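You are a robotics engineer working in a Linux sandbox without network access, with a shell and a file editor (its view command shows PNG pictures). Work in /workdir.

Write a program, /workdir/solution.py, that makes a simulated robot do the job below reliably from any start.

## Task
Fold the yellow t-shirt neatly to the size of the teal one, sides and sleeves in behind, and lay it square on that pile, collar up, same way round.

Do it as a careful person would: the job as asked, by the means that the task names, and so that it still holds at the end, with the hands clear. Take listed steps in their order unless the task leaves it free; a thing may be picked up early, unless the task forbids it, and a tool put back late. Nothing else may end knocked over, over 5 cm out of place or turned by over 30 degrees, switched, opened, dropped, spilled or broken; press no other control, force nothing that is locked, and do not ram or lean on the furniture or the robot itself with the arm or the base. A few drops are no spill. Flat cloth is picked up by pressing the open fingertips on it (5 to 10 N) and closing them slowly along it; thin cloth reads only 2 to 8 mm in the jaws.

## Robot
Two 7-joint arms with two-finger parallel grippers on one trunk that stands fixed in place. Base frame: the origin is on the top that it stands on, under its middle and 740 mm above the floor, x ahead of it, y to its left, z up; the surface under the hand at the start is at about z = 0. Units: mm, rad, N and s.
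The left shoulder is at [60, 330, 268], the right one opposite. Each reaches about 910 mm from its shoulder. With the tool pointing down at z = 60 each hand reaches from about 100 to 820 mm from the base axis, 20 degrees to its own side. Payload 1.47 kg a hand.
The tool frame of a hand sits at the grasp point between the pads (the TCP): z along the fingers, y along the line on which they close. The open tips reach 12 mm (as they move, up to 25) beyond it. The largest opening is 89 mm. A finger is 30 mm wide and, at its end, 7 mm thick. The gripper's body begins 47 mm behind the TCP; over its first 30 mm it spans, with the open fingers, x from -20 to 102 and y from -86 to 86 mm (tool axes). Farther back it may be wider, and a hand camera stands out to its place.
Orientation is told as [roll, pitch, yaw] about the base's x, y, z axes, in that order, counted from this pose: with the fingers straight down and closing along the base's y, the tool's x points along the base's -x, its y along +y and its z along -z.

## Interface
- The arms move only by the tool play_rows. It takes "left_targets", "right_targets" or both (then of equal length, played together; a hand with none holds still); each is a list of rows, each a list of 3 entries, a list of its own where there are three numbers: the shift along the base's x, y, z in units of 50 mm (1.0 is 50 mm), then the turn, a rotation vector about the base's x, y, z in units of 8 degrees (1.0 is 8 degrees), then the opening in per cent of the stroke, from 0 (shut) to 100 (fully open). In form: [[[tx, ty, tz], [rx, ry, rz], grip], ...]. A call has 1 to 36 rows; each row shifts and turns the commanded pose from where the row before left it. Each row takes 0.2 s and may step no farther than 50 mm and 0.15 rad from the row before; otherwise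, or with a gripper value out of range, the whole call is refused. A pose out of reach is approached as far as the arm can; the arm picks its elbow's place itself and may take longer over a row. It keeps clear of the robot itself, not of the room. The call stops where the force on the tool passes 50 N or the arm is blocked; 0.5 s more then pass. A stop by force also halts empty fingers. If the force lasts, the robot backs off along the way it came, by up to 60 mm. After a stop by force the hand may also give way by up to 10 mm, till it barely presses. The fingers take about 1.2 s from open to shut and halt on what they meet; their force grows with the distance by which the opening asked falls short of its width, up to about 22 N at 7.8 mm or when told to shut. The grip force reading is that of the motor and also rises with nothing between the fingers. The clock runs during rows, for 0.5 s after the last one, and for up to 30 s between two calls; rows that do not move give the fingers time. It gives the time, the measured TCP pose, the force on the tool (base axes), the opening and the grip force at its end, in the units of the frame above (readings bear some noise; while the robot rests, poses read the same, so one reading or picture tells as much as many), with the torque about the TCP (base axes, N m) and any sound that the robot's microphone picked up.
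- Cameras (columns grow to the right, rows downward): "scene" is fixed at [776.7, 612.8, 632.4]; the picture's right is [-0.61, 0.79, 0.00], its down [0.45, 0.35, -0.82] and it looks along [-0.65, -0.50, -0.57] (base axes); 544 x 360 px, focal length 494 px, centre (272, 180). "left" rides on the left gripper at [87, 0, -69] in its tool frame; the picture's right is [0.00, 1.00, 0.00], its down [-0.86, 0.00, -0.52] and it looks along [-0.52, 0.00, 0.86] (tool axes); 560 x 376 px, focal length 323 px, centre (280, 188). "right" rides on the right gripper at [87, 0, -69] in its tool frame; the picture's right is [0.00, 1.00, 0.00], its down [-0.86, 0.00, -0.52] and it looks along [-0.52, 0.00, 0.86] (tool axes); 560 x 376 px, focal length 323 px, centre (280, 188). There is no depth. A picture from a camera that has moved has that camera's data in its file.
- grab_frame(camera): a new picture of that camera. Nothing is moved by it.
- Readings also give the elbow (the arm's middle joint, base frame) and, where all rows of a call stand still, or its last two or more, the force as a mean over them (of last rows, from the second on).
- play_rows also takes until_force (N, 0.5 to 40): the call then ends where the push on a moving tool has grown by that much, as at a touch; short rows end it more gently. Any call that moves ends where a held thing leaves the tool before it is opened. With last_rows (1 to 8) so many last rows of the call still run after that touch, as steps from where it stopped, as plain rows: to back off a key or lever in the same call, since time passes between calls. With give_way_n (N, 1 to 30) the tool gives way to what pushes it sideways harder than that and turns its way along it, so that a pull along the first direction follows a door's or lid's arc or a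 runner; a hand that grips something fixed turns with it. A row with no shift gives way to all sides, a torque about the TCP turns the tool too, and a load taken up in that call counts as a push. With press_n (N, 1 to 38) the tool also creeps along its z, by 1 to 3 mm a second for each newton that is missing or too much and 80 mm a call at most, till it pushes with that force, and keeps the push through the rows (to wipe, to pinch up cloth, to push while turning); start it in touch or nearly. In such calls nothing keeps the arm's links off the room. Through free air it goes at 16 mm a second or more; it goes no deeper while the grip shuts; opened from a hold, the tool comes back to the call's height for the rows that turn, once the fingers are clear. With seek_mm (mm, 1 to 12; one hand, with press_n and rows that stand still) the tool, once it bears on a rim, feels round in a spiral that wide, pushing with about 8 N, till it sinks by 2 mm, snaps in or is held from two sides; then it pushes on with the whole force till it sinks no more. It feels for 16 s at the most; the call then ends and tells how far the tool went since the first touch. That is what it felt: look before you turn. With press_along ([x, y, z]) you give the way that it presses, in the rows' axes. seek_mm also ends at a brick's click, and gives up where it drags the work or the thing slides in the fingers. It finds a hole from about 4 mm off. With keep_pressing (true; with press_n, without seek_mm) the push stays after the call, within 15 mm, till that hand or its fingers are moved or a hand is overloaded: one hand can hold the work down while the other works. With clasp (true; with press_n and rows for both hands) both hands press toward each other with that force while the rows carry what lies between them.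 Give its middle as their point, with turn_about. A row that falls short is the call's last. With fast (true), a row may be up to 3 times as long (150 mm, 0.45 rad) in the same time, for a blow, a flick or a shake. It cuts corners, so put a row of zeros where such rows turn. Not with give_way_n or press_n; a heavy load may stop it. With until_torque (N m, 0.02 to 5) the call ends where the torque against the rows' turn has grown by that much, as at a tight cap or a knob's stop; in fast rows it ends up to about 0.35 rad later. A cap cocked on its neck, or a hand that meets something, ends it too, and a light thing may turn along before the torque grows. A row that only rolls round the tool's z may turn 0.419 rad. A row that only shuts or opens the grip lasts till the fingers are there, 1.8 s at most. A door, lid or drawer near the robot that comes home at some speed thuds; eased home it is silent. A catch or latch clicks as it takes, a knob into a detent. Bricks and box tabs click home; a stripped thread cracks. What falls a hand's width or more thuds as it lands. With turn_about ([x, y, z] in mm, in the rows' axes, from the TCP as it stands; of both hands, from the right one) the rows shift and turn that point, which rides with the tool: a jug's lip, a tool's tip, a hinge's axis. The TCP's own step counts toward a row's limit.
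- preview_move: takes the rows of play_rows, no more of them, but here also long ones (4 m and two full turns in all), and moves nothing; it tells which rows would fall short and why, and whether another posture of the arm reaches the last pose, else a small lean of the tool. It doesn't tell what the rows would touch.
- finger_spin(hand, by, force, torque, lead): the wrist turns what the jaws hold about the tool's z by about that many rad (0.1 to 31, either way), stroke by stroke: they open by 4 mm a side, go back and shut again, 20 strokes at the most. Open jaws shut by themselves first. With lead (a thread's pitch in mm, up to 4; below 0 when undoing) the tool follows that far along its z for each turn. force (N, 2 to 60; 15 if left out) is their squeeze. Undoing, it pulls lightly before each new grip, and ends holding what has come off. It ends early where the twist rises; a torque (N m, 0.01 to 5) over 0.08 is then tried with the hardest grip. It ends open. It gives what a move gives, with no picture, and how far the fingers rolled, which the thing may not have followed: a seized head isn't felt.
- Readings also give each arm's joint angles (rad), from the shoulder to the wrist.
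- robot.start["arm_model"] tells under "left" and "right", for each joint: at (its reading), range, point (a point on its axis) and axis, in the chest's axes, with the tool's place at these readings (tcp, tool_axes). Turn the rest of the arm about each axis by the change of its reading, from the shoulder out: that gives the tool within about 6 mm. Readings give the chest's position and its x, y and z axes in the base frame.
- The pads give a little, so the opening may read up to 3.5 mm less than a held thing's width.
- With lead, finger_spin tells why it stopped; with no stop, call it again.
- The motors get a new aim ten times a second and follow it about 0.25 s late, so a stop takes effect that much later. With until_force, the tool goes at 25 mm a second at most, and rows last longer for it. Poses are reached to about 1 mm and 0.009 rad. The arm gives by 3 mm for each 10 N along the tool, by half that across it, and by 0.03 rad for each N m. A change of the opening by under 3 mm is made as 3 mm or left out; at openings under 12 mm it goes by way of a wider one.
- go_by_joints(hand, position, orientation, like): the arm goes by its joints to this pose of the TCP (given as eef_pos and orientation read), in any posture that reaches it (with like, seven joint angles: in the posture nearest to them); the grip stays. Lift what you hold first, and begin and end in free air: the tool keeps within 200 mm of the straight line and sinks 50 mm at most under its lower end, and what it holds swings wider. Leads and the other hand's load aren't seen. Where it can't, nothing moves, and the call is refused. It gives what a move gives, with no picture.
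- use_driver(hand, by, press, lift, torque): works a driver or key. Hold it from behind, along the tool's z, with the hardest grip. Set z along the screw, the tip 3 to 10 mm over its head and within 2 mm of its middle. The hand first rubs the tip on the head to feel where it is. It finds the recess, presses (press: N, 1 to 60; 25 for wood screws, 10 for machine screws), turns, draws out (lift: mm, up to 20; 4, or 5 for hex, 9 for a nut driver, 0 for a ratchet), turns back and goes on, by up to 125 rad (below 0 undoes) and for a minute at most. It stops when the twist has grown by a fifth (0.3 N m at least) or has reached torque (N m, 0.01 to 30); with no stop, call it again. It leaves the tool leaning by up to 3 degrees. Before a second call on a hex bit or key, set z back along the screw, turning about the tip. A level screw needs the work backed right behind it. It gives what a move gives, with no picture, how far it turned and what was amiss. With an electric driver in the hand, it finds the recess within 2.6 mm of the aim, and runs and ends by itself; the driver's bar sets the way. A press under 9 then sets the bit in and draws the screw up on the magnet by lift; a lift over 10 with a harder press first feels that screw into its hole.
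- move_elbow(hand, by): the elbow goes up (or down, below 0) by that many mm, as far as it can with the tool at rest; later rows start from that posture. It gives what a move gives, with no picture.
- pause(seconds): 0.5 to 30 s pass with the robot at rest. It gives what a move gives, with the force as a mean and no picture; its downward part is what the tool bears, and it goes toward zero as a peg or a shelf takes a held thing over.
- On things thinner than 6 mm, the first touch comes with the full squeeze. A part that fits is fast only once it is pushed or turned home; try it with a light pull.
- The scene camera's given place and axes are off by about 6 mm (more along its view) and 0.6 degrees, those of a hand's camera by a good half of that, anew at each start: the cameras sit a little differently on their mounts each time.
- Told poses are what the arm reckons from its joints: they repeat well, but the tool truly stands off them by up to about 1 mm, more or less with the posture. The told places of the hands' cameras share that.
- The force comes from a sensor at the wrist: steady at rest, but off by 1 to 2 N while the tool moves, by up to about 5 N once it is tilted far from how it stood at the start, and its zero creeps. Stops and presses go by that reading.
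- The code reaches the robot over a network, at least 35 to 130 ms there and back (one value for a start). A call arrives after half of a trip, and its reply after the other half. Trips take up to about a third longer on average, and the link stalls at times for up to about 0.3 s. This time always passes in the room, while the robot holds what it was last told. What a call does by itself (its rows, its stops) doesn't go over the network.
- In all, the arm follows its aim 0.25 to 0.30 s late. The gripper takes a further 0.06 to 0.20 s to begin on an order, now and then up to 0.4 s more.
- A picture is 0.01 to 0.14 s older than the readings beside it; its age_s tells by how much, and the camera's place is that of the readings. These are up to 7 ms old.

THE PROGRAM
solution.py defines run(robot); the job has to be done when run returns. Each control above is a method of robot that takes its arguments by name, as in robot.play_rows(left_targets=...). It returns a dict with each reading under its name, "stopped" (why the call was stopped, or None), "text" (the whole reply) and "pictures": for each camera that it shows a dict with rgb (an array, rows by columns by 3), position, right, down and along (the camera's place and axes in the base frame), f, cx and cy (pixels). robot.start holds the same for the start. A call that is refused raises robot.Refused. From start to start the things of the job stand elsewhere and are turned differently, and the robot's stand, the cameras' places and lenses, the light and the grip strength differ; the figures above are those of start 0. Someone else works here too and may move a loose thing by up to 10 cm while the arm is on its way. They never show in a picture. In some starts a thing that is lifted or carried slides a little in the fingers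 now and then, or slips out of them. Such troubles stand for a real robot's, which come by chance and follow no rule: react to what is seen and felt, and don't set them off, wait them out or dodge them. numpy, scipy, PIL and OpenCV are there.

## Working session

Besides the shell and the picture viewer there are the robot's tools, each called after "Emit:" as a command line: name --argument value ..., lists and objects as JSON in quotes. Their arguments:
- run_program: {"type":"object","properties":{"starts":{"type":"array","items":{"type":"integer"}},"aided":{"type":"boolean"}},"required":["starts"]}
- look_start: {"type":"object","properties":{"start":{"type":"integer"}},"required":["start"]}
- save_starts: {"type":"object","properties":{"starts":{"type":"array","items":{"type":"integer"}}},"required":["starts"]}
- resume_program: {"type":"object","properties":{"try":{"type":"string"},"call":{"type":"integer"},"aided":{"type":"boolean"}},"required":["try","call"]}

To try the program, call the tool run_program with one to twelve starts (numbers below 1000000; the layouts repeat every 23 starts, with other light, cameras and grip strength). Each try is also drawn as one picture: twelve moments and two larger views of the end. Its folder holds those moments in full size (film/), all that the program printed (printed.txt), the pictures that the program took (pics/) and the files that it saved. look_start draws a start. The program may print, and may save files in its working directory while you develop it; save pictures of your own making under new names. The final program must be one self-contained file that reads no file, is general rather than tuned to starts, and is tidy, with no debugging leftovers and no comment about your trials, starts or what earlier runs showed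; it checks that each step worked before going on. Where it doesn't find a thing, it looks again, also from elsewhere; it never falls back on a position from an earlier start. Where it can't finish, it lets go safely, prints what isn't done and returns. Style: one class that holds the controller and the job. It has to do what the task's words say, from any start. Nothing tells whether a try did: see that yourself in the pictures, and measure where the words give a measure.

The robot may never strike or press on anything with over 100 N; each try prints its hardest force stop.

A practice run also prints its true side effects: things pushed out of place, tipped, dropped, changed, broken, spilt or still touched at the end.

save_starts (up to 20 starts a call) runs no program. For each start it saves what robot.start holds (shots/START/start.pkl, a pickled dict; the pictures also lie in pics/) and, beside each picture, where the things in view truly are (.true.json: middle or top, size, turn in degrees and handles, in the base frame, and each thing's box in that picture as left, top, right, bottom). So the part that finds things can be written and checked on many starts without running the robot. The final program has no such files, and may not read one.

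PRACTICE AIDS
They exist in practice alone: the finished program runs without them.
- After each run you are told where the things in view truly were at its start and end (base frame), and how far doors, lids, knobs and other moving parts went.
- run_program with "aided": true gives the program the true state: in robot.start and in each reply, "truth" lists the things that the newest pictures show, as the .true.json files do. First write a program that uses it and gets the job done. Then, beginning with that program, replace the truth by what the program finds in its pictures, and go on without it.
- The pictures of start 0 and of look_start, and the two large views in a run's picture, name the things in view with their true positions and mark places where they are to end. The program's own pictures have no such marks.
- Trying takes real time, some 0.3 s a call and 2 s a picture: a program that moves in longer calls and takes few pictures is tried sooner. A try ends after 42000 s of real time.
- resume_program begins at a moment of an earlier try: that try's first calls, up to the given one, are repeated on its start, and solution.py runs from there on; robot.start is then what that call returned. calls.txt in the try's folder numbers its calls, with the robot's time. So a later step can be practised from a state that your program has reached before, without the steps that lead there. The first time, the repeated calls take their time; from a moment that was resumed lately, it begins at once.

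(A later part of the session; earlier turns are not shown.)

```bash
cd /workdir && ls && wc -l main.py devtail.py mk.py && cat mk.py && cat devtail.py
```

```text
base.py
dev.py
devtail.py
ed.py
exp.py
m.sh
main.py
main_008.py
main_010.py
main_014.py
main_015.py
main_016.py
main_017pre.py
main_017ref.py
main_v0.py
mi.sh
mk.py
mm.sh
mock0.py
mon.log
mon.sh
mosaic.py
pics
pk.py
reach.json
runs
sheet.py
shots
sim
solution.py
start0
t009.py
t011.py
t012.py
t016.py
t_fold.py
t_rec.py
t_rec2.py
t_room.py
t_stack.py
t_table.py
view
viz.py
 1532 main.py
  205 devtail.py
    3 mk.py
 1740 total
def make(V, tail=''):
    s=open('main.py').read()+open('devtail.py').read().replace("VARIANT = {}","VARIANT = "+repr(V))+(open(tail).read() if tail else '')
    compile(s,'solution.py','exec'); open('solution.py','w').write(s)


# ---------------------------------------------------------------- development only
import os, sys, time, traceback
VARIANT = {}


class Spy:
    q = {}
    teal = None
    white = None

    def __init__(self, robot, log):
        self.robot, self.log, self.start, self.Refused, self.t0, self.truth, self.n = robot, log, robot.start, robot.Refused, time.time(), None, 0

    def __getattr__(self, name):
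        def call(**kw):
            self.n += 1
            who = "/".join(f.name for f in traceback.extract_stack()[-7:-1] if f.name not in ("run", "play", "move", "<module>", "_one", "<dictcomp>", "<listcomp>"))[-50:]
            try:
                r = getattr(self.robot, name)(**kw)
            except self.Refused as e:
                self.log(f"  #{self.n} {name} {who} REFUSED {e}")
                raise
            for t in r.get("truth") or []:
                if "yellow" in t["name"]:
                    self.truth = {k: v for k, v in t.items() if k not in ("box", "name")}
                elif "teal" in t["name"]:
                    self.teal = (t["centre"], t["yaw"])
                elif "white" in t["name"]:
                    self.white = (t["centre"], t["yaw"])
            if name == "go_by_joints":
                self.log(f"  #{self.n} [{time.time() - self.t0:.0f}|{r['time']:.1f}] joints {kw['hand']} {np.round(self.q.get(kw['hand'], 0), 1).tolist()} -> {np.round(r[kw['hand'] + '_joint angles'], 1).tolist()} {r['stopped']}")
            elif name == "preview_move":
                if "fall short" in r["text"]:
                    self.log(f"  #{self.n} preview {who}: {r['text'][:200]}")
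            elif name != "grab_frame":
                rows = len(kw.get("left_targets") or kw.get("right_targets") or [])
                hands = [h for h in HANDS if h + "_targets" in kw]
                self.log(f"  #{self.n} [{time.time() - self.t0:.0f}|{r['time']:.1f}] {who} n={rows} " + " ".join(
                    f"{h[0].upper()}{np.round(r[h + '_eef_pos']).astype(int).tolist()} F{np.round(r[h + '_contact_force']).astype(int).tolist()} w{r[h + '_gripper_width']}/{r[h + '_grasp_force']:.0f}" for h in hands)
                    + (" STOP " + r["stopped"][:110] if r["stopped"] else "") + (" TEXT " + r["text"][:330].replace("\n", " ") if "short" in r["text"] or "ended" in r["text"] else ""))
                self.text = r["text"]
            self.q = {h: r.get(h + '_joint angles', 0) for h in HANDS} if 'left_joint angles' in r else self.q
            return r
        return call


class Dev(ShirtFolder):
    count = 0
    FORCE = 0
    CAP = 12500
    shots = []

    def picture(self, hand, level=0.0):
        self.last = super().picture(hand, level)
        return self.last

    def interpret(self, pictures):
        view = super().interpret(pictures)
        self.shots = [(v, p) for v, p in self.shots if v is self.view] + [(view, pictures)]
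        return view

    def snap(self, tag):
        shot = self.robot.grab_frame(camera="scene")["pictures"]["scene"]
        cv2.imwrite(f"scene{self.robot.n:03d}_{tag}.jpg", np.asarray(shot["rgb"], np.uint8)[..., ::-1], [1, 92])

    def move(self, paths, *a, **k):
        if time.time() - self.robot.t0 > self.CAP:
            raise TimeoutError
        super().move(paths, *a, **k)
        if self.holding:
            self.snap("held")

    def release(self, tabs):
        super().release(tabs)
        self.snap("free")

    def let_go(self):
        self.note("hitch " + str(sys.exc_info()[1]))
        super().let_go()

    def spread(self):
        if len(self.ends) == 1:
            rim = self.view.rim
            tail = rim[np.argmax(np.abs(rim - self.ends[0]))]
            head = rim[np.argmax(np.abs(rim - tail) - np.abs(rim - self.ends[0]) / 2)]
            self.note("drawn", score=abs(head - tail), ends=[head, tail])
        else:
            score, frame = self.recognise(self.ends)
            hems, sleeves = ([score > 330 and bool(self.landmark(frame, flank(w, s), self.ends)) for s in (1, -1)] for w in (HEM, SLEEVE))
            self.note("spread", score=score, hems=hems, sleeves=sleeves, front=score > 330 and self.front_shows(frame), misfit=self.match(frame, [])[0] if score > 330 else np.inf, frame=frame, ends=self.ends)
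        return super().spread()

    def inspect(self):
        had = self.folds
        super().inspect()
        if had:
            self.note("fold", had=had, folds=self.folds, misfit=self.match(self.frame, self.folds or had)[0], frame=self.frame, box=np.ptp(xy(self.frame.local(self.view.rim)), axis=0))

    def flaw(self, top):
        w, half = xy(self.pile.local(top.rim)), xy(self.size) / 2
        self.note("pile", low=w.min(axis=0) + half, high=w.max(axis=0) - half, printed=self.pile.local(top.printed.mean()), size=top.size, turn=np.degrees(np.angle(top.frame.turn / self.pile.turn)),
                  fill=paint(top.rim).sum() * CELL ** 2 / top.size.real / top.size.imag, frame=self.pile, flaw=super().flaw(top))
        return super().flaw(top) + 100 * (self.refolds < self.FORCE)

    def bring_home(self):
        try:
            super().bring_home()
        finally:
            if self.stacked:
                self.note("end", frame=self.pile, home=[self.home.origin, np.degrees(np.angle(-self.home.turn))])

    def plan_stack(self):
        plan = super().plan_stack()
        self.log("  stackplan", plan and {h: [(complex(np.round(p.at)), round(float(p.height)), p.lean and round(abs(p.lean), 2)) for p in path] for h, path in plan.carry.items()},
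                 "hang/length", np.round(self.packet_grasps()[1:]), "truth", self.robot.truth)
        return plan

    def plan_legs(self, room, goal):
        t = time.time()
        cost, hand, via = super().plan_legs(room, goal)
        show = lambda f: f"{np.round(f.origin)}/{np.degrees(np.angle(-f.turn)):.0f}"
        self.log(f"  legs {show(self.pile)} -> {show(goal)} cost {cost:.0f} via {hand} {show(via)} {time.time() - t:.1f}s")
        return cost, hand, via

    def find_pile(self):
        found = super().find_pile()
        self.log(f"  pile {np.round(self.pile.origin)} yaw {np.degrees(np.angle(-self.pile.turn)):.0f} size {np.round(self.size)} true {self.robot.teal} white {self.robot.white} found {found}")
        return found

    def survey(self):
        at = super().survey()
        self.log(f"  edges {[(round(np.degrees(np.angle(n))), float(d)) for n, d in self.edges]}")
        return at

    def top_shirt(self, at):
        top = super().top_shirt(at)
        if self.stacked:
            self.view = self.shots[-1][0]
            t = self.robot.truth
            if t and self.robot.teal:
                f = Frame(complex(*self.robot.teal[0][:2]), -np.exp(1j * np.radians(self.robot.teal[1])))
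                L = lambda p: complex(np.round(f.local(complex(*p[:2]))))
                self.log("TRUTH corners", [L(p) for p in t["corners"]], "own", [(L(p), p[2]) for p in t["own_corners"]], "neck", L(t["neck"]), t["neck"][2], "top", t["top_z"], "open", t["lies_open"])
        return top

    def take(self, plan, *a):
        errors = super().take(plan, *a)
        self.log("  took", {h: (complex(np.round(errors[h] / g.out)), round(abs(g.edge - self.base[h])), round(float(g.depth))) for h, g in plan.grasps.items()})
        return errors

    def push_pile(self, *a):
        done = super().push_pile(*a)
        self.log('  push', done, a[0], np.round(a[1].origin[[0, -1]]), np.round(np.degrees(np.angle(-a[1].turn[[0, -1]]))))
        if done:
            self.snap("pushed")
        return done

    def lay_out(self, p, *a):
        self.log(f"  plan span {p.span:.0f} cost {p.cost:.0f} at {p.frame.origin} way {np.degrees(np.angle(1j * p.frame.turn)):.0f} side {p.side} swap {p.swap}")
        return super().lay_out(p, *a)

    def note(self, what, **facts):
        self.count += 1
        frame = facts.pop("frame", None)
        self.log(f"NOTE {self.count} {what} " + " ".join(f"{k}={np.round(np.array(v) * 1.0, 2).tolist() if v is not None and not isinstance(v, str) else v}" for k, v in facts.items())
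                 + (f" at {np.round(frame.origin)} {np.degrees(np.angle(1j * frame.turn)):.0f}" if frame else "") + (f"\n  truth {self.robot.truth}" if self.robot.truth else ""))
        view = self.view
        if view is None or view.rim is None:
            return
        self.pictures = next(p for v, p in self.shots if v is view)
        im = (sum(p[0] * p[1][..., None] for p in self.pictures) / np.maximum(sum(1 * p[1] for p in self.pictures), 1)[..., None]).clip(0, 255).astype(np.uint8)
        np.savez_compressed(f"view{self.count:02d}.npz", rgb=im * morph(view.cloth, cv2.MORPH_DILATE, 80)[..., None], seen=view.seen, cloth=view.cloth, ink=view.ink, rim=view.rim, ends=np.array(facts.get("ends") or []),
                            edges=np.array(self.edges), pile=np.array([*self.pile, self.size]))
        r, c = cells(view.rim.mean())
        im = cv2.resize(im, None, fx=2, fy=2, interpolation=cv2.INTER_CUBIC)
        def dots(z, colour, size=0):
            for i, j in zip(*cells(z)):
                cv2.circle(im, (2 * int(j), 2 * int(i)), size, colour, -1)
        dots(view.rim, (255, 255, 255))
        if frame and what not in ("pile", "end"):
            dots(frame.world(trace(PATTERN, 8.0)), (0, 0, 255), 1)
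        if facts.get("ends"):
            dots(np.array(facts["ends"]), (255, 0, 255), 4)
        im = np.pad(im, ((320, 320), (320, 320), (0, 0)))[2 * r:2 * r + 640, 2 * c:2 * c + 640].copy()
        cv2.putText(im, f"{self.count} {what} {facts.get('score', 0):.0f}", (5, 25), 0, 0.9, (255, 0, 0), 2)
        cv2.imwrite(f"note{self.count:02d}.png", im[..., ::-1])


def run(robot):
    file = open("log.txt", "w")
    log = lambda *a: print(*a, file=file, flush=True)
    job = Dev(Spy(robot, log))
    job.log = log
    start = int(os.getcwd().split("start")[-1].split("_")[0])
    for k, v in VARIANT.get(start, VARIANT.get("all", {})).items():
        setattr(job, k, v)
        log("variant", k, v)
    try:
        job.run()
    except Exception as e:
        log(traceback.format_exc())
        job.note("end")
        print("EXC", repr(e)[:100])
```

```bash
cd /workdir && sed -n 1,520p main.py
```

```text
"""Spread the yellow t-shirt, fold it to the size of the teal one and lay it on that pile.

Places and directions on the table are complex numbers, x + iy in mm.  Places on the shirt are
u + iv: u across from its middle, v down from its collar.  A Frame maps the one to the other.
"""
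import contextlib
import itertools
from collections import namedtuple

import cv2
import numpy as np
from scipy.ndimage import distance_transform_edt
from scipy.spatial import cKDTree
from scipy.spatial.transform import Rotation

HANDS = ("left", "right")
OTHER = {"left": "right", "right": "left"}
SIDE = {"left": 1, "right": -1}
DOWN = np.diag([-1.0, 1.0, -1.0])
STROKE = 89.0
TIP = 24.0
TIP_BY_GAP = (22, 44, 62, 89), (24.5, 23.3, 20.0, 12.0)
FINGER = 7.0
HOVER = 75.0
PILE_TOP = 42.0
PILE_RIM = 10 + 14j
POSTURE = [-0.87, -0.58, 0.0, 2.29, 0.0, 1.43, 0.0]

QUARTERS = 1j ** np.arange(4)
CELL = 2.0
CORNER = -200 - 900j
GRID = CORNER + CELL * (np.arange(640)[:, None] + 1j * np.arange(1000))

COLLAR, SHOULDER, SLEEVE, CUFF, ARMPIT, HEM = 49 + 0j, 140 + 44j, 248 + 112j, 204 + 196j, 160 + 186j, 158 + 437j
HALF = np.array([10j, COLLAR, 55 + 12j, SHOULDER, SLEEVE, CUFF, ARMPIT, HEM])
PATTERN = np.r_[HALF, -HALF[:0:-1].conj()]

# One half of the table area that the shirt brushes over when it is laid down behind two hands.
DIAGONAL_DRAPE = np.array([250 + 20j, 170 - 310j])
SLEEVE_DRAPE = np.array([240 + 20j, 240 - 60j, 170 - 90j, 170 - 330j])
SIDE_DRAPE = np.array([190 + 20j, 220 - 300j, 170 - 400j])
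HEM_DRAPE = np.array([160 + 20j, 160 - 225j, 215 - 225j, 225 - 360j, 130 - 422j])

# Shares of its length and of its height at the poses of a stroke that folds the cloth over.
FOLDING_STROKE = (0.04, 0.3), (0.22, 0.8), (0.5, 1), (0.78, 0.75), (0.96, 0.25), (1, 0)

Pose = namedtuple("Pose", "at height yaw lean gap", defaults=(None, None, None, None, None))
Grasp = namedtuple("Grasp", "edge out depth gap")
Plan = namedtuple("Plan", "grasps level flight carry")
Lay = namedtuple("Lay", "cost grasps frame side span drape swap", defaults=[False])
View = namedtuple("View", "seen cloth ink teal rim")
Top = namedtuple("Top", "frame size rim printed")


class Hitch(Exception):
    """A step did not work out."""


class Frame(namedtuple("Frame", "origin turn")):
    """A place and a direction on the table, or arrays of them."""

    def world(self, w):
        return self.origin + self.turn * w

    def local(self, z):
        return (z - self.origin) / self.turn

    def pick(self, index):
        return Frame(self.origin[index], self.turn[index])

    def joined(self, other):
        return Frame(np.append(self.origin, other.origin), np.append(self.turn, other.turn))

    def off(self, other):
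        """How far this frame is from another, counting a radian as 150 mm."""
        return np.abs(self.origin - other.origin) + 150 * np.abs(self.turn - other.turn)

    def advanced(self, shift, angle):
        """This frame after a steady motion, given in its own axes."""
        chord = shift * np.exp(0.5j * angle) * np.sinc(angle / 2 / np.pi)
        return Frame(self.world(chord), self.turn * np.exp(1j * angle))

    def motion_to(self, goal):
        """The steady motion, as shift and angle, that takes this frame to another."""
        angle = np.angle(goal.turn / self.turn)
        return self.local(goal.origin) * np.exp(-0.5j * angle) / np.sinc(angle / 2 / np.pi), angle


def row(gap, shift=(0, 0, 0), spin=(0, 0, 0)):
    """A row for play_rows from the gap of the jaws and a shift in mm and a rotation vector in degrees."""
    return [np.divide(shift, 50).tolist(), np.divide(spin, 8).tolist(), float(gap / STROKE * 100)]


def unit(z):
    return z / np.maximum(np.abs(z), 1e-9)


def along(z, direction):
    return (z * np.conj(direction)).real


def across(z, direction):
    return (z * np.conj(direction)).imag


def flank(w, side):
    """A place on the shirt, mirrored if side is -1."""
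    return side * np.real(w) + 1j * np.imag(w)


def xy(z):
    return np.stack([np.real(z), np.imag(z)], -1)


def nearest(angle, to, period=2 * np.pi):
    """An angle, changed by whole periods to lie near another."""
    return to + (angle - to + period / 2) % period - period / 2


def short(margin, wanted=0.0):
    """By how much a margin falls short of what is wanted."""
    return np.maximum(wanted - margin, 0.0)


def pinch_cost(margin):
    return short(margin, 12) + 0.1 * short(margin, 70)


def combinations(*axes):
    return [axis.ravel() for axis in np.meshgrid(*axes)]


def best_few(cost, frames, count, spacing=80.0):
    """Indices of the cheapest frames that differ clearly from one another."""
    cost, found = cost.copy(), []
    for _ in range(count):
        found.append(cost.argmin())
        cost[frames.off(frames.pick(found[-1])) < spacing] = np.inf
    return np.array(found)


def miss(frames, goal):
    """Cost of leaving the pile at some frames and not at its goal."""
    shift, turn = np.abs(frames.origin - goal.origin), np.abs(frames.turn - goal.turn)
    return 0.4 * shift + 50 * turn + 3 * short(22 - shift) + 300 * short(0.22 - turn)


def off_segment(z, a, b):
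    return np.abs(a + (b - a) * np.clip(((z - a) / (b - a + 1e-9)).real, 0, 1) - z)


def trace(polygon, step):
    """Evenly spaced points round a closed polygon."""
    loop = np.r_[polygon, polygon[:1]]
    length = np.r_[0, np.cumsum(np.abs(np.diff(loop)))]
    return np.interp(np.arange(0, length[-1] - step / 2, step), length, loop)


def cells(z):
    """Rows and columns of places in a map of the table."""
    k = (np.asarray(z) - CORNER) / CELL
    return (np.rint(k.real).astype(int).clip(0, GRID.shape[0] - 1),
            np.rint(k.imag).astype(int).clip(0, GRID.shape[1] - 1))


def paint(polygon):
    rows, columns = cells(polygon)
    return cv2.fillPoly(np.zeros(GRID.shape, np.uint8), [np.c_[columns, rows].astype(np.int32)], 1) > 0


def morph(mask, operation, size):
    disc = cv2.getStructuringElement(cv2.MORPH_ELLIPSE, (int(size / CELL) | 1,) * 2)
    return cv2.morphologyEx(mask.astype(np.uint8), operation, disc) > 0


def outline(mask):
    """The anticlockwise rim of the largest patch in a map, or None."""
    contours = cv2.findContours(mask.astype(np.uint8), cv2.RETR_EXTERNAL, cv2.CHAIN_APPROX_NONE)[0]
    contour = max(contours, key=cv2.contourArea, default=None)
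    if contour is None or cv2.contourArea(contour) * CELL ** 2 < 900:
        return None
    rim = GRID[contour[:, 0, 1], contour[:, 0, 0]]
    rim = (np.roll(rim, 1) + rim + np.roll(rim, -1)) / 3
    return trace(rim if across(np.roll(rim, -1), rim).sum() > 0 else rim[::-1], 4.0)


def corners(rim, reach=7, least=0.6):
    """Place, outward direction and sharpness of the convex corners of a rim."""
    ahead, behind = unit(np.roll(rim, -reach) - rim), unit(rim - np.roll(rim, reach))
    bend = np.angle(ahead * behind.conj())
    peak = np.max([np.roll(bend, k) for k in range(-reach, reach + 1)], axis=0)
    return [(rim[k], unit(behind[k] - ahead[k]), bend[k]) for k in np.nonzero((bend == peak) & (bend > least))[0]]


def register(rim, shape, frame, limits=(30, 20, 14, 10, 8, 8)):
    """Move a frame so that the polygon lies on the rim; gives the frame and the rim points that agree."""
    points = trace(shape, 4.0)
    tangents, tree = unit(np.roll(points, -1) - np.roll(points, 1)), cKDTree(xy(points))
    heading = unit(np.roll(rim, -3) - np.roll(rim, 3))
    for limit in limits:
        w = frame.local(rim)
        distance, k = tree.query(xy(w))
        agree = (distance < limit) & (along(heading / frame.turn, tangents[k]) > 0.9)
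        if agree.sum() < 10:
            break
        w, k = w[agree], k[agree]
        middle, normal = w.mean(), 1j * tangents[k]
        system = np.c_[normal.real, normal.imag, along(1j * (w - middle), normal) / 100]
        step = np.linalg.solve(system.T @ system + np.eye(3), system.T @ along(w - points[k], normal))
        twist = np.exp(1j * step[2] / 100)
        frame = Frame(frame.world(middle * (1 - twist) + step[0] + 1j * step[1]), frame.turn * twist)
    return frame, agree


class ShirtFolder:
    """Drives the two arms and does the job one step at a time, with a look at the result after each step."""

    PATIENCE = 1800.0            # s, after which the job is given up
    REFOLDS = 2                  # how often a shirt that lies badly on the pile is folded anew
    MISFIT = 45.0                # largest error in the outline of a partly folded shirt
    FLAW = 22.0                  # largest error in the edges of the shirt on the pile

    PINCH_PRESS = 7.0            # N
    CORNER_GRASP = (34.0, 50.0)  # the inner finger's depth in the cloth, and the gap of the jaws
    SIDE_GRASP = (20.0, 34.0)
    HEM_GRASP = (24.0, 40.0)
    PACKET_GRASP = (45.0, 62.0)

    SIDE_ARC, HALF_ARC = 0.33, 0.3    # height of a folding stroke as a share of its length
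    SIDE_ALLOW, HALF_ALLOW = 3.0, 6.0  # cloth taken up by a crease

    PACKET_INSET = 24.0          # distance of the grasps from the sides of the folded shirt
    PACKET_TILT = 0.12           # lean of the fingers that take it
    PACKET_PEEL = 110.0          # how far the hands go towards the collar as they lift it
    PACKET_SWING = 1.5           # largest turn while it is carried
    PACKET_DRAG = 15.0           # how far it is drawn over the pile to straighten it
    PACKET_DROP = 22.0           # height above the pile at which it is let go

    SLIDE_PRESS = 18.0           # N, so that the shirts of the pile slide as one
    PUSH_LEAN = 0.08             # nearly upright fingers do not wedge under the pile
    PUSH_HEIGHT = -7.0           # leaves the open fingertips just above the table
    GYRATION = 140.0             # how strongly the pushed pile resists turning

    def __init__(self, robot):
        self.robot = robot
        self.state = robot.start
        self.base = {h: complex(*robot.start["arm_model"][h]["point"][0][:2]) for h in HANDS}
        self.gap = {h: STROKE for h in HANDS}
        self.holding = set()
        self.edges = []          # outward normal and distance of each edge of the table

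        self.pile = None         # frame of the pile
        self.size = None
        self.home = None         # frame of the pile where it belongs
        self.touched = False     # whether the robot may have moved the pile since it was last measured
        self.barred = []         # moves of the pile that the arms could not make

        self.view = None         # latest map of the shirt
        self.spot = None         # where to look for it
        self.ends = []           # where the hands last let go of it
        self.frame = None        # its frame, once it is recognised
        self.unfit = []          # frames in which it could not be folded
        self.folds = []
        self.stacked = False
        self.seat = None         # motion from the stacked shirt's frame to the pile's
        self.neat = False

        self.draws = self.lays = self.swaps = self.restarts = self.refolds = self.retry = 0
        self.attempts = []

    # ------------------------------------------------------------------ moving

    def bearing(self, hand, at):
        return np.angle(at - self.base[hand])

    def tool(self, hand):
        """Measured place and rotation of the tool frame."""
        turn = Rotation.from_euler("xyz", self.state[hand + "_orientation"]).as_matrix() @ DOWN
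        return np.array(self.state[hand + "_eef_pos"], float), turn

    def pose(self, hand):
        """Measured pose: the fingertips' place, the side the camera is on and the way the fingers lean."""
        place, turn = self.tool(hand)
        tip = place + TIP * turn[:, 2]
        at = complex(*tip[:2])
        lean = unit(complex(*turn[:2, 2])) * np.arccos(np.clip(-turn[2, 2], -1, 1))
        upright = Rotation.from_rotvec([-lean.imag, lean.real, 0]).apply(turn[:, 0])
        wound = self.bearing(hand, at) + SIDE[hand] * self.state[hand + "_joint angles"][6]
        return Pose(at, tip[2], nearest(np.arctan2(upright[1], upright[0]), wound), lean, self.gap[hand])

    @staticmethod
    def tool_at(pose):
        turn = Rotation.from_rotvec([pose.lean.imag, -pose.lean.real, 0]) * Rotation.from_euler("z", pose.yaw + np.pi)
        turn = turn.as_matrix() @ DOWN
        return np.r_[xy(pose.at), pose.height] - TIP * turn[:, 2], turn

    def stretch_lean(self, hand, at, height):
        """The least lean of the fingers away from the arm's base with which the arm reaches a place."""
        lean = np.radians(np.arange(71))
        out = abs(at - self.base[hand]) - 271 * np.sin(lean) - 76 * np.cos(lean)
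        wrist = np.hypot(out, height - 268 + 271 * np.cos(lean) - 76 * np.sin(lean))
        return lean[np.argmin(wrist.clip(615))] * unit(at - self.base[hand])

    def complete(self, hand, path):
        """Fill what the poses of a path leave open from the pose before; the lean comes from the reach."""
        poses = [self.pose(hand)]
        for pose in path:
            lean = pose.lean
            pose = Pose(*(old if new is None else new for new, old in zip(pose, poses[-1])))
            if lean is None:
                pose = pose._replace(lean=self.stretch_lean(hand, pose.at, pose.height))
            poses.append(pose)
        return poses

    def rows(self, paths, step, turn, dwell=0):
        """Rows for play_rows that take the hands along paths of equally many poses."""
        poses = {h: self.complete(h, path) for h, path in paths.items()}
        rows = {h: [] for h in paths}
        last = {h: self.tool(h) for h in paths}
        for k in range(len(next(iter(paths.values())))):
            legs = {h: (poses[h][k], poses[h][k + 1]) for h in paths}
            count = int(max(max(np.hypot(abs(b.at - a.at), b.height - a.height) / step,
                                (abs(b.yaw - a.yaw) + abs(b.lean - a.lean)) / turn) for a, b in legs.values())) + 1
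            for (h, (a, b)), share in itertools.product(legs.items(), np.arange(1, count + 1) / count):
                place, rotation = self.tool_at(Pose(*(p + (q - p) * share for p, q in zip(a, b))))
                spin = Rotation.from_matrix(rotation @ last[h][1].T).as_rotvec(degrees=True)
                rows[h].append(row(b.gap, place - last[h][0], spin))
                last[h] = place, rotation
        return {h: rows[h] + [row(poses[h][-1].gap)] * dwell for h in paths}

    def play(self, rows, **options):
        """Run rows, in as many calls as it takes; False if cloth that merely clung to empty fingers ended them."""
        for k in range(0, len(next(iter(rows.values()))), 36):
            part = {h: r[k:k + 36] for h, r in rows.items()}
            self.state = self.robot.play_rows(**{h + "_targets": r for h, r in part.items()}, **options)
            self.gap.update({h: r[-1][2] * STROKE / 100 for h, r in part.items()})
            if self.state["stopped"]:
                if "until_force" in options:
                    break
                if self.holding or "left the tool" not in self.state["stopped"]:
                    raise Hitch(self.state["stopped"])
                return False
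        return True

    def move(self, paths, step=45.0, dwell=0, **options):
        """Follow the paths; checks that the hands arrived and still hold what they held."""
        poses = {h: self.complete(h, path) for h, path in paths.items()}
        self.touched |= any(self.off_pile(pose.at) < 250 for hand in self.holding & set(poses) for pose in poses[hand])
        if not self.play(self.rows(paths, step, 0.135, dwell), **options):
            track = np.array([[(*xy(p.at), p.height) for p in path] for path in poses.values()])
            now = np.array([[(*xy(p.at), p.height)] for p in map(self.pose, poses)])
            legs, done = np.diff(track, axis=1), now - track[:, :-1]
            detour = np.linalg.norm(done, axis=2) + np.linalg.norm(legs - done, axis=2) - np.linalg.norm(legs, axis=2)
            reached = detour.sum(axis=0).argmin()
            return self.move({h: path[reached + 1:] for h, path in poses.items()}, step, dwell, **options)
        for hand in self.holding:
            if self.gap[hand] == 0 and self.state[hand + "_gripper_width"] < 0.7:
                raise Hitch(f"the cloth slipped from the {hand} hand")
        for hand, path in poses.items():
            now = self.pose(hand)
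            if not options and np.hypot(abs(now.at - path[-1].at), now.height - path[-1].height) > 30:
                raise Hitch(f"the {hand} hand fell short")

    def feasible(self, paths):
        rows = self.rows(paths, 400.0, 1.0)
        try:
            reply = self.robot.preview_move(**{h + "_targets": r[:36] for h, r in rows.items()})
        except self.robot.Refused:
            return True
        return "fall short" not in reply["text"]

    def swing(self, hand, start, end, heights):
        """Poses at the given heights on the way from one place to another, round the arm's base and the mast."""
        base, poses = self.base[hand], []
        for k, height in enumerate(heights):
            share = (k + 1) / (len(heights) + 1)
            radius = np.interp(share, (0, 1), (abs(start - base), abs(end - base)))
            angle = np.interp(share, (0, 1), (self.bearing(hand, start), self.bearing(hand, end)))
            at = base + max(radius, 250) * np.exp(1j * angle)
            poses.append(Pose(max(at.real, min(170, 340 - 1.2 * abs(at.imag))) + 1j * at.imag, height))
        return poses

    def raised(self, hand, height, shift=0j):
        """The pose of a hand at another height, leaning no less than the reach demands."""
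        now = self.pose(hand)
        at = now.at + shift
        return Pose(at, height, lean=max(now.lean, self.stretch_lean(hand, at, height), key=abs))

    def flight(self, hand, goal):
        """Poses that take a hand to a goal, well above the table."""
        now, goal = self.pose(hand), self.complete(hand, [goal])[-1]
        path, shares = [self.raised(hand, max(now.height, HOVER + 25))], np.array([1, 2]) / 3
        heights = np.maximum(now.height + (goal.height - now.height) * shares, HOVER + 45)
        for share, pose in zip(shares, self.swing(hand, now.at, goal.at, heights)):
            lean = max(now.lean + (goal.lean - now.lean) * share, self.stretch_lean(hand, *pose[:2]), key=abs)
            path.append(pose._replace(yaw=now.yaw + (goal.yaw - now.yaw) * share, lean=lean, gap=goal.gap))
        return path + [goal]

    def rest(self, hand):
        angle = SIDE[hand] * np.radians(50)
        return Pose(self.base[hand] + 310 * np.exp(1j * angle), 300.0, angle, 0j, STROKE)

    def approach(self, goals, then=None):
        """Flight paths to the goals if they, and the paths to follow, can be run; an idle hand makes way."""
        paths = {h: self.flight(h, goal) + (then[h] if then else []) for h, goal in goals.items()}
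        idle = [h for h in HANDS if h not in goals and h not in self.holding]
        for hand in idle:
            paths[hand] = self.flight(hand, self.rest(hand)) + [Pose()] * (len(paths[OTHER[hand]]) - 4)
        return {h: path[:4] for h, path in paths.items()} if self.feasible(paths) else None

    def fly(self, goals):
        paths = self.approach(goals)
        if paths is None and not self.holding:
            self.park()
            paths = self.approach(goals)
        if paths is None:
            raise Hitch("no clear way for the arms")
        self.move(paths)

    def park(self):
        """Take both hands out of the way and the arms into their usual posture."""
        for hands in (HANDS, HANDS[:1], HANDS[1:]):
            low = {h: [self.raised(h, HOVER + 50)] for h in hands if self.pose(h).height < HOVER}
            try:
                if low:
                    self.move(low)
            except Hitch:
                for hand in low:
                    self.raise_elbow(hand)
        for hands in (HANDS, HANDS[:1], HANDS[1:], HANDS[:1]):
            paths = {h: self.flight(h, self.rest(h)) for h in hands if not self.resting(h)}
            if paths and self.feasible(paths):
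                with contextlib.suppress(Hitch):
                    self.move(paths)
        for hand in sorted(HANDS, key=lambda h: abs(self.pose(h).at - self.base[h])):
            if not self.resting(hand) or np.abs(np.subtract(self.state[hand + "_joint angles"], POSTURE)).max() > 0.3:
                place, turn = self.tool_at(self.rest(hand))
                angles = Rotation.from_matrix(turn @ DOWN).as_euler("xyz")
                with contextlib.suppress(self.robot.Refused):
                    self.state = self.robot.go_by_joints(hand=hand, position=place.tolist(),
                                                         orientation=angles.tolist(), like=POSTURE)

    def raise_elbow(self, hand):
        if abs(self.state[hand + "_joint angles"][2]) > 0.4:
            with contextlib.suppress(self.robot.Refused):
                self.state = self.robot.move_elbow(hand=hand, by=300)

    def resting(self, hand):
        return abs(self.pose(hand).at - self.rest(hand).at) < 20

    # ------------------------------------------------------------------ seeing

    def picture(self, hand, level=0.0):
        """Maps of one camera's colours on the plane at a height, and of where they are valid."""
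        shot = self.robot.grab_frame(camera=hand)["pictures"][hand]
        rgb = np.asarray(shot["rgb"], np.float32)
        rays = np.dstack([GRID.real, GRID.imag, np.full(GRID.shape, level)]) - shot["position"]
        depth = np.maximum(rays @ shot["along"], 1.0)
        columns = (shot["cx"] - 0.5 + shot["f"] * (rays @ shot["right"]) / depth).astype(np.float32)
        rows = (shot["cy"] - 0.5 + shot["f"] * (rays @ shot["down"]) / depth).astype(np.float32)
        free = np.ones(rgb.shape[:2], np.float32)
        if self.gap[hand] < STROKE - 5:
            free[212:] = 0
        finger = np.array([[0, 376], [30, 340], [100, 232], [160, 232], [182, 310], [155, 376]])
        cv2.fillPoly(free, [finger, finger * [-1, 1] + [rgb.shape[1], 0]], 0)
        rgb, free = (cv2.remap(image, columns, rows, cv2.INTER_LINEAR) for image in (rgb, free))
        return rgb + 4, free > 0.99

    def interpret(self, pictures):
        """Sort the colours of pictures into yellow cloth, its print and the teal shirt."""
        votes, count = np.zeros((3,) + GRID.shape), 0
        for rgb, valid in pictures:
            red, green, blue = np.log(cv2.GaussianBlur(rgb, (0, 0), 0.7)).transpose(2, 0, 1)
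            warmth, yellowness = red - green, green - blue - 0.7 * (red - green)
            wood = valid & (warmth > 0.05) & (yellowness < 0.55)
            level = np.clip(np.median(yellowness[wood]), 0.15, 0.4) if wood.any() else 0.28
            lit = np.maximum(red, green) > np.log(45)
            yellow = (yellowness > level + 0.33) & (warmth > 0.03) & (red > np.log(28))
            ink = lit & (((warmth > 0.62) & (yellowness < 0.3)) | (green - blue < 0.24))
            votes += np.stack([yellow, ink, (warmth < -0.3) & (green > np.log(30))]) * valid
            count = count + valid
        yellow, ink, teal = votes > 0.49 * np.maximum(count, 1)
        yellow = morph(yellow & (self.on_table(GRID) > -12), cv2.MORPH_OPEN, 6)
        ink &= morph(yellow, cv2.MORPH_CLOSE, 64)
        rim = outline(morph(yellow | ink, cv2.MORPH_CLOSE, 10))
        cloth = np.zeros(GRID.shape, bool) if rim is None else paint(rim)
        return View(count > 0, cloth, ink & cloth, teal & ~cloth, rim)

    def lookout(self, hand, at, height, back=40.0):
        """A pose, so far back towards the arm's base, from which the camera sees a place above the fingers."""
        base, out = self.base[hand], unit(at - self.base[hand])
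        spot = base + np.clip(abs(at - base) - back, 260, 640) * out
        spot = max(spot.real, min(200, 400 - 1.2 * abs(spot.imag))) + 1j * spot.imag
        sight = at - spot - 42 * out
        lean = np.radians(22) * out + unit(sight) * np.arctan2(abs(sight), height + 120)
        lean += out * short(along(lean, out), abs(self.stretch_lean(hand, spot, height)))
        return Pose(spot, height, self.bearing(hand, at), lean, STROKE)

    def nearer_hand(self, at):
        return min(HANDS, key=lambda h: abs(abs(at - self.base[h]) - 400))

    def look(self, at, level=3.0, height=500.0):
        """Map the shirt round a place, from further poses for as long as part of it is out of sight."""
        hand, pictures = self.nearer_hand(at), []
        for attempt in range(4):
            self.fly({hand: self.lookout(hand, at, height)})
            pictures.append(self.picture(hand, level))
            view = self.view = self.interpret(pictures)
            if view.rim is None:
                break
            hidden = morph(view.cloth, cv2.MORPH_DILATE, 16) & ~view.seen
            if not hidden.any():
                break
            at = GRID[hidden].mean() + 70j * unit(at - self.base[hand]) * (attempt - 1) * (attempt > 0)
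        return view

    def survey(self):
        """Look over the whole table for its edges and the shirt; gives the middle of what shows of the pile."""
        pictures = []
        for spot, lean in ((340 + 200j, 31), (310 + 560j, 35), (570 + 200j, 40)):
```

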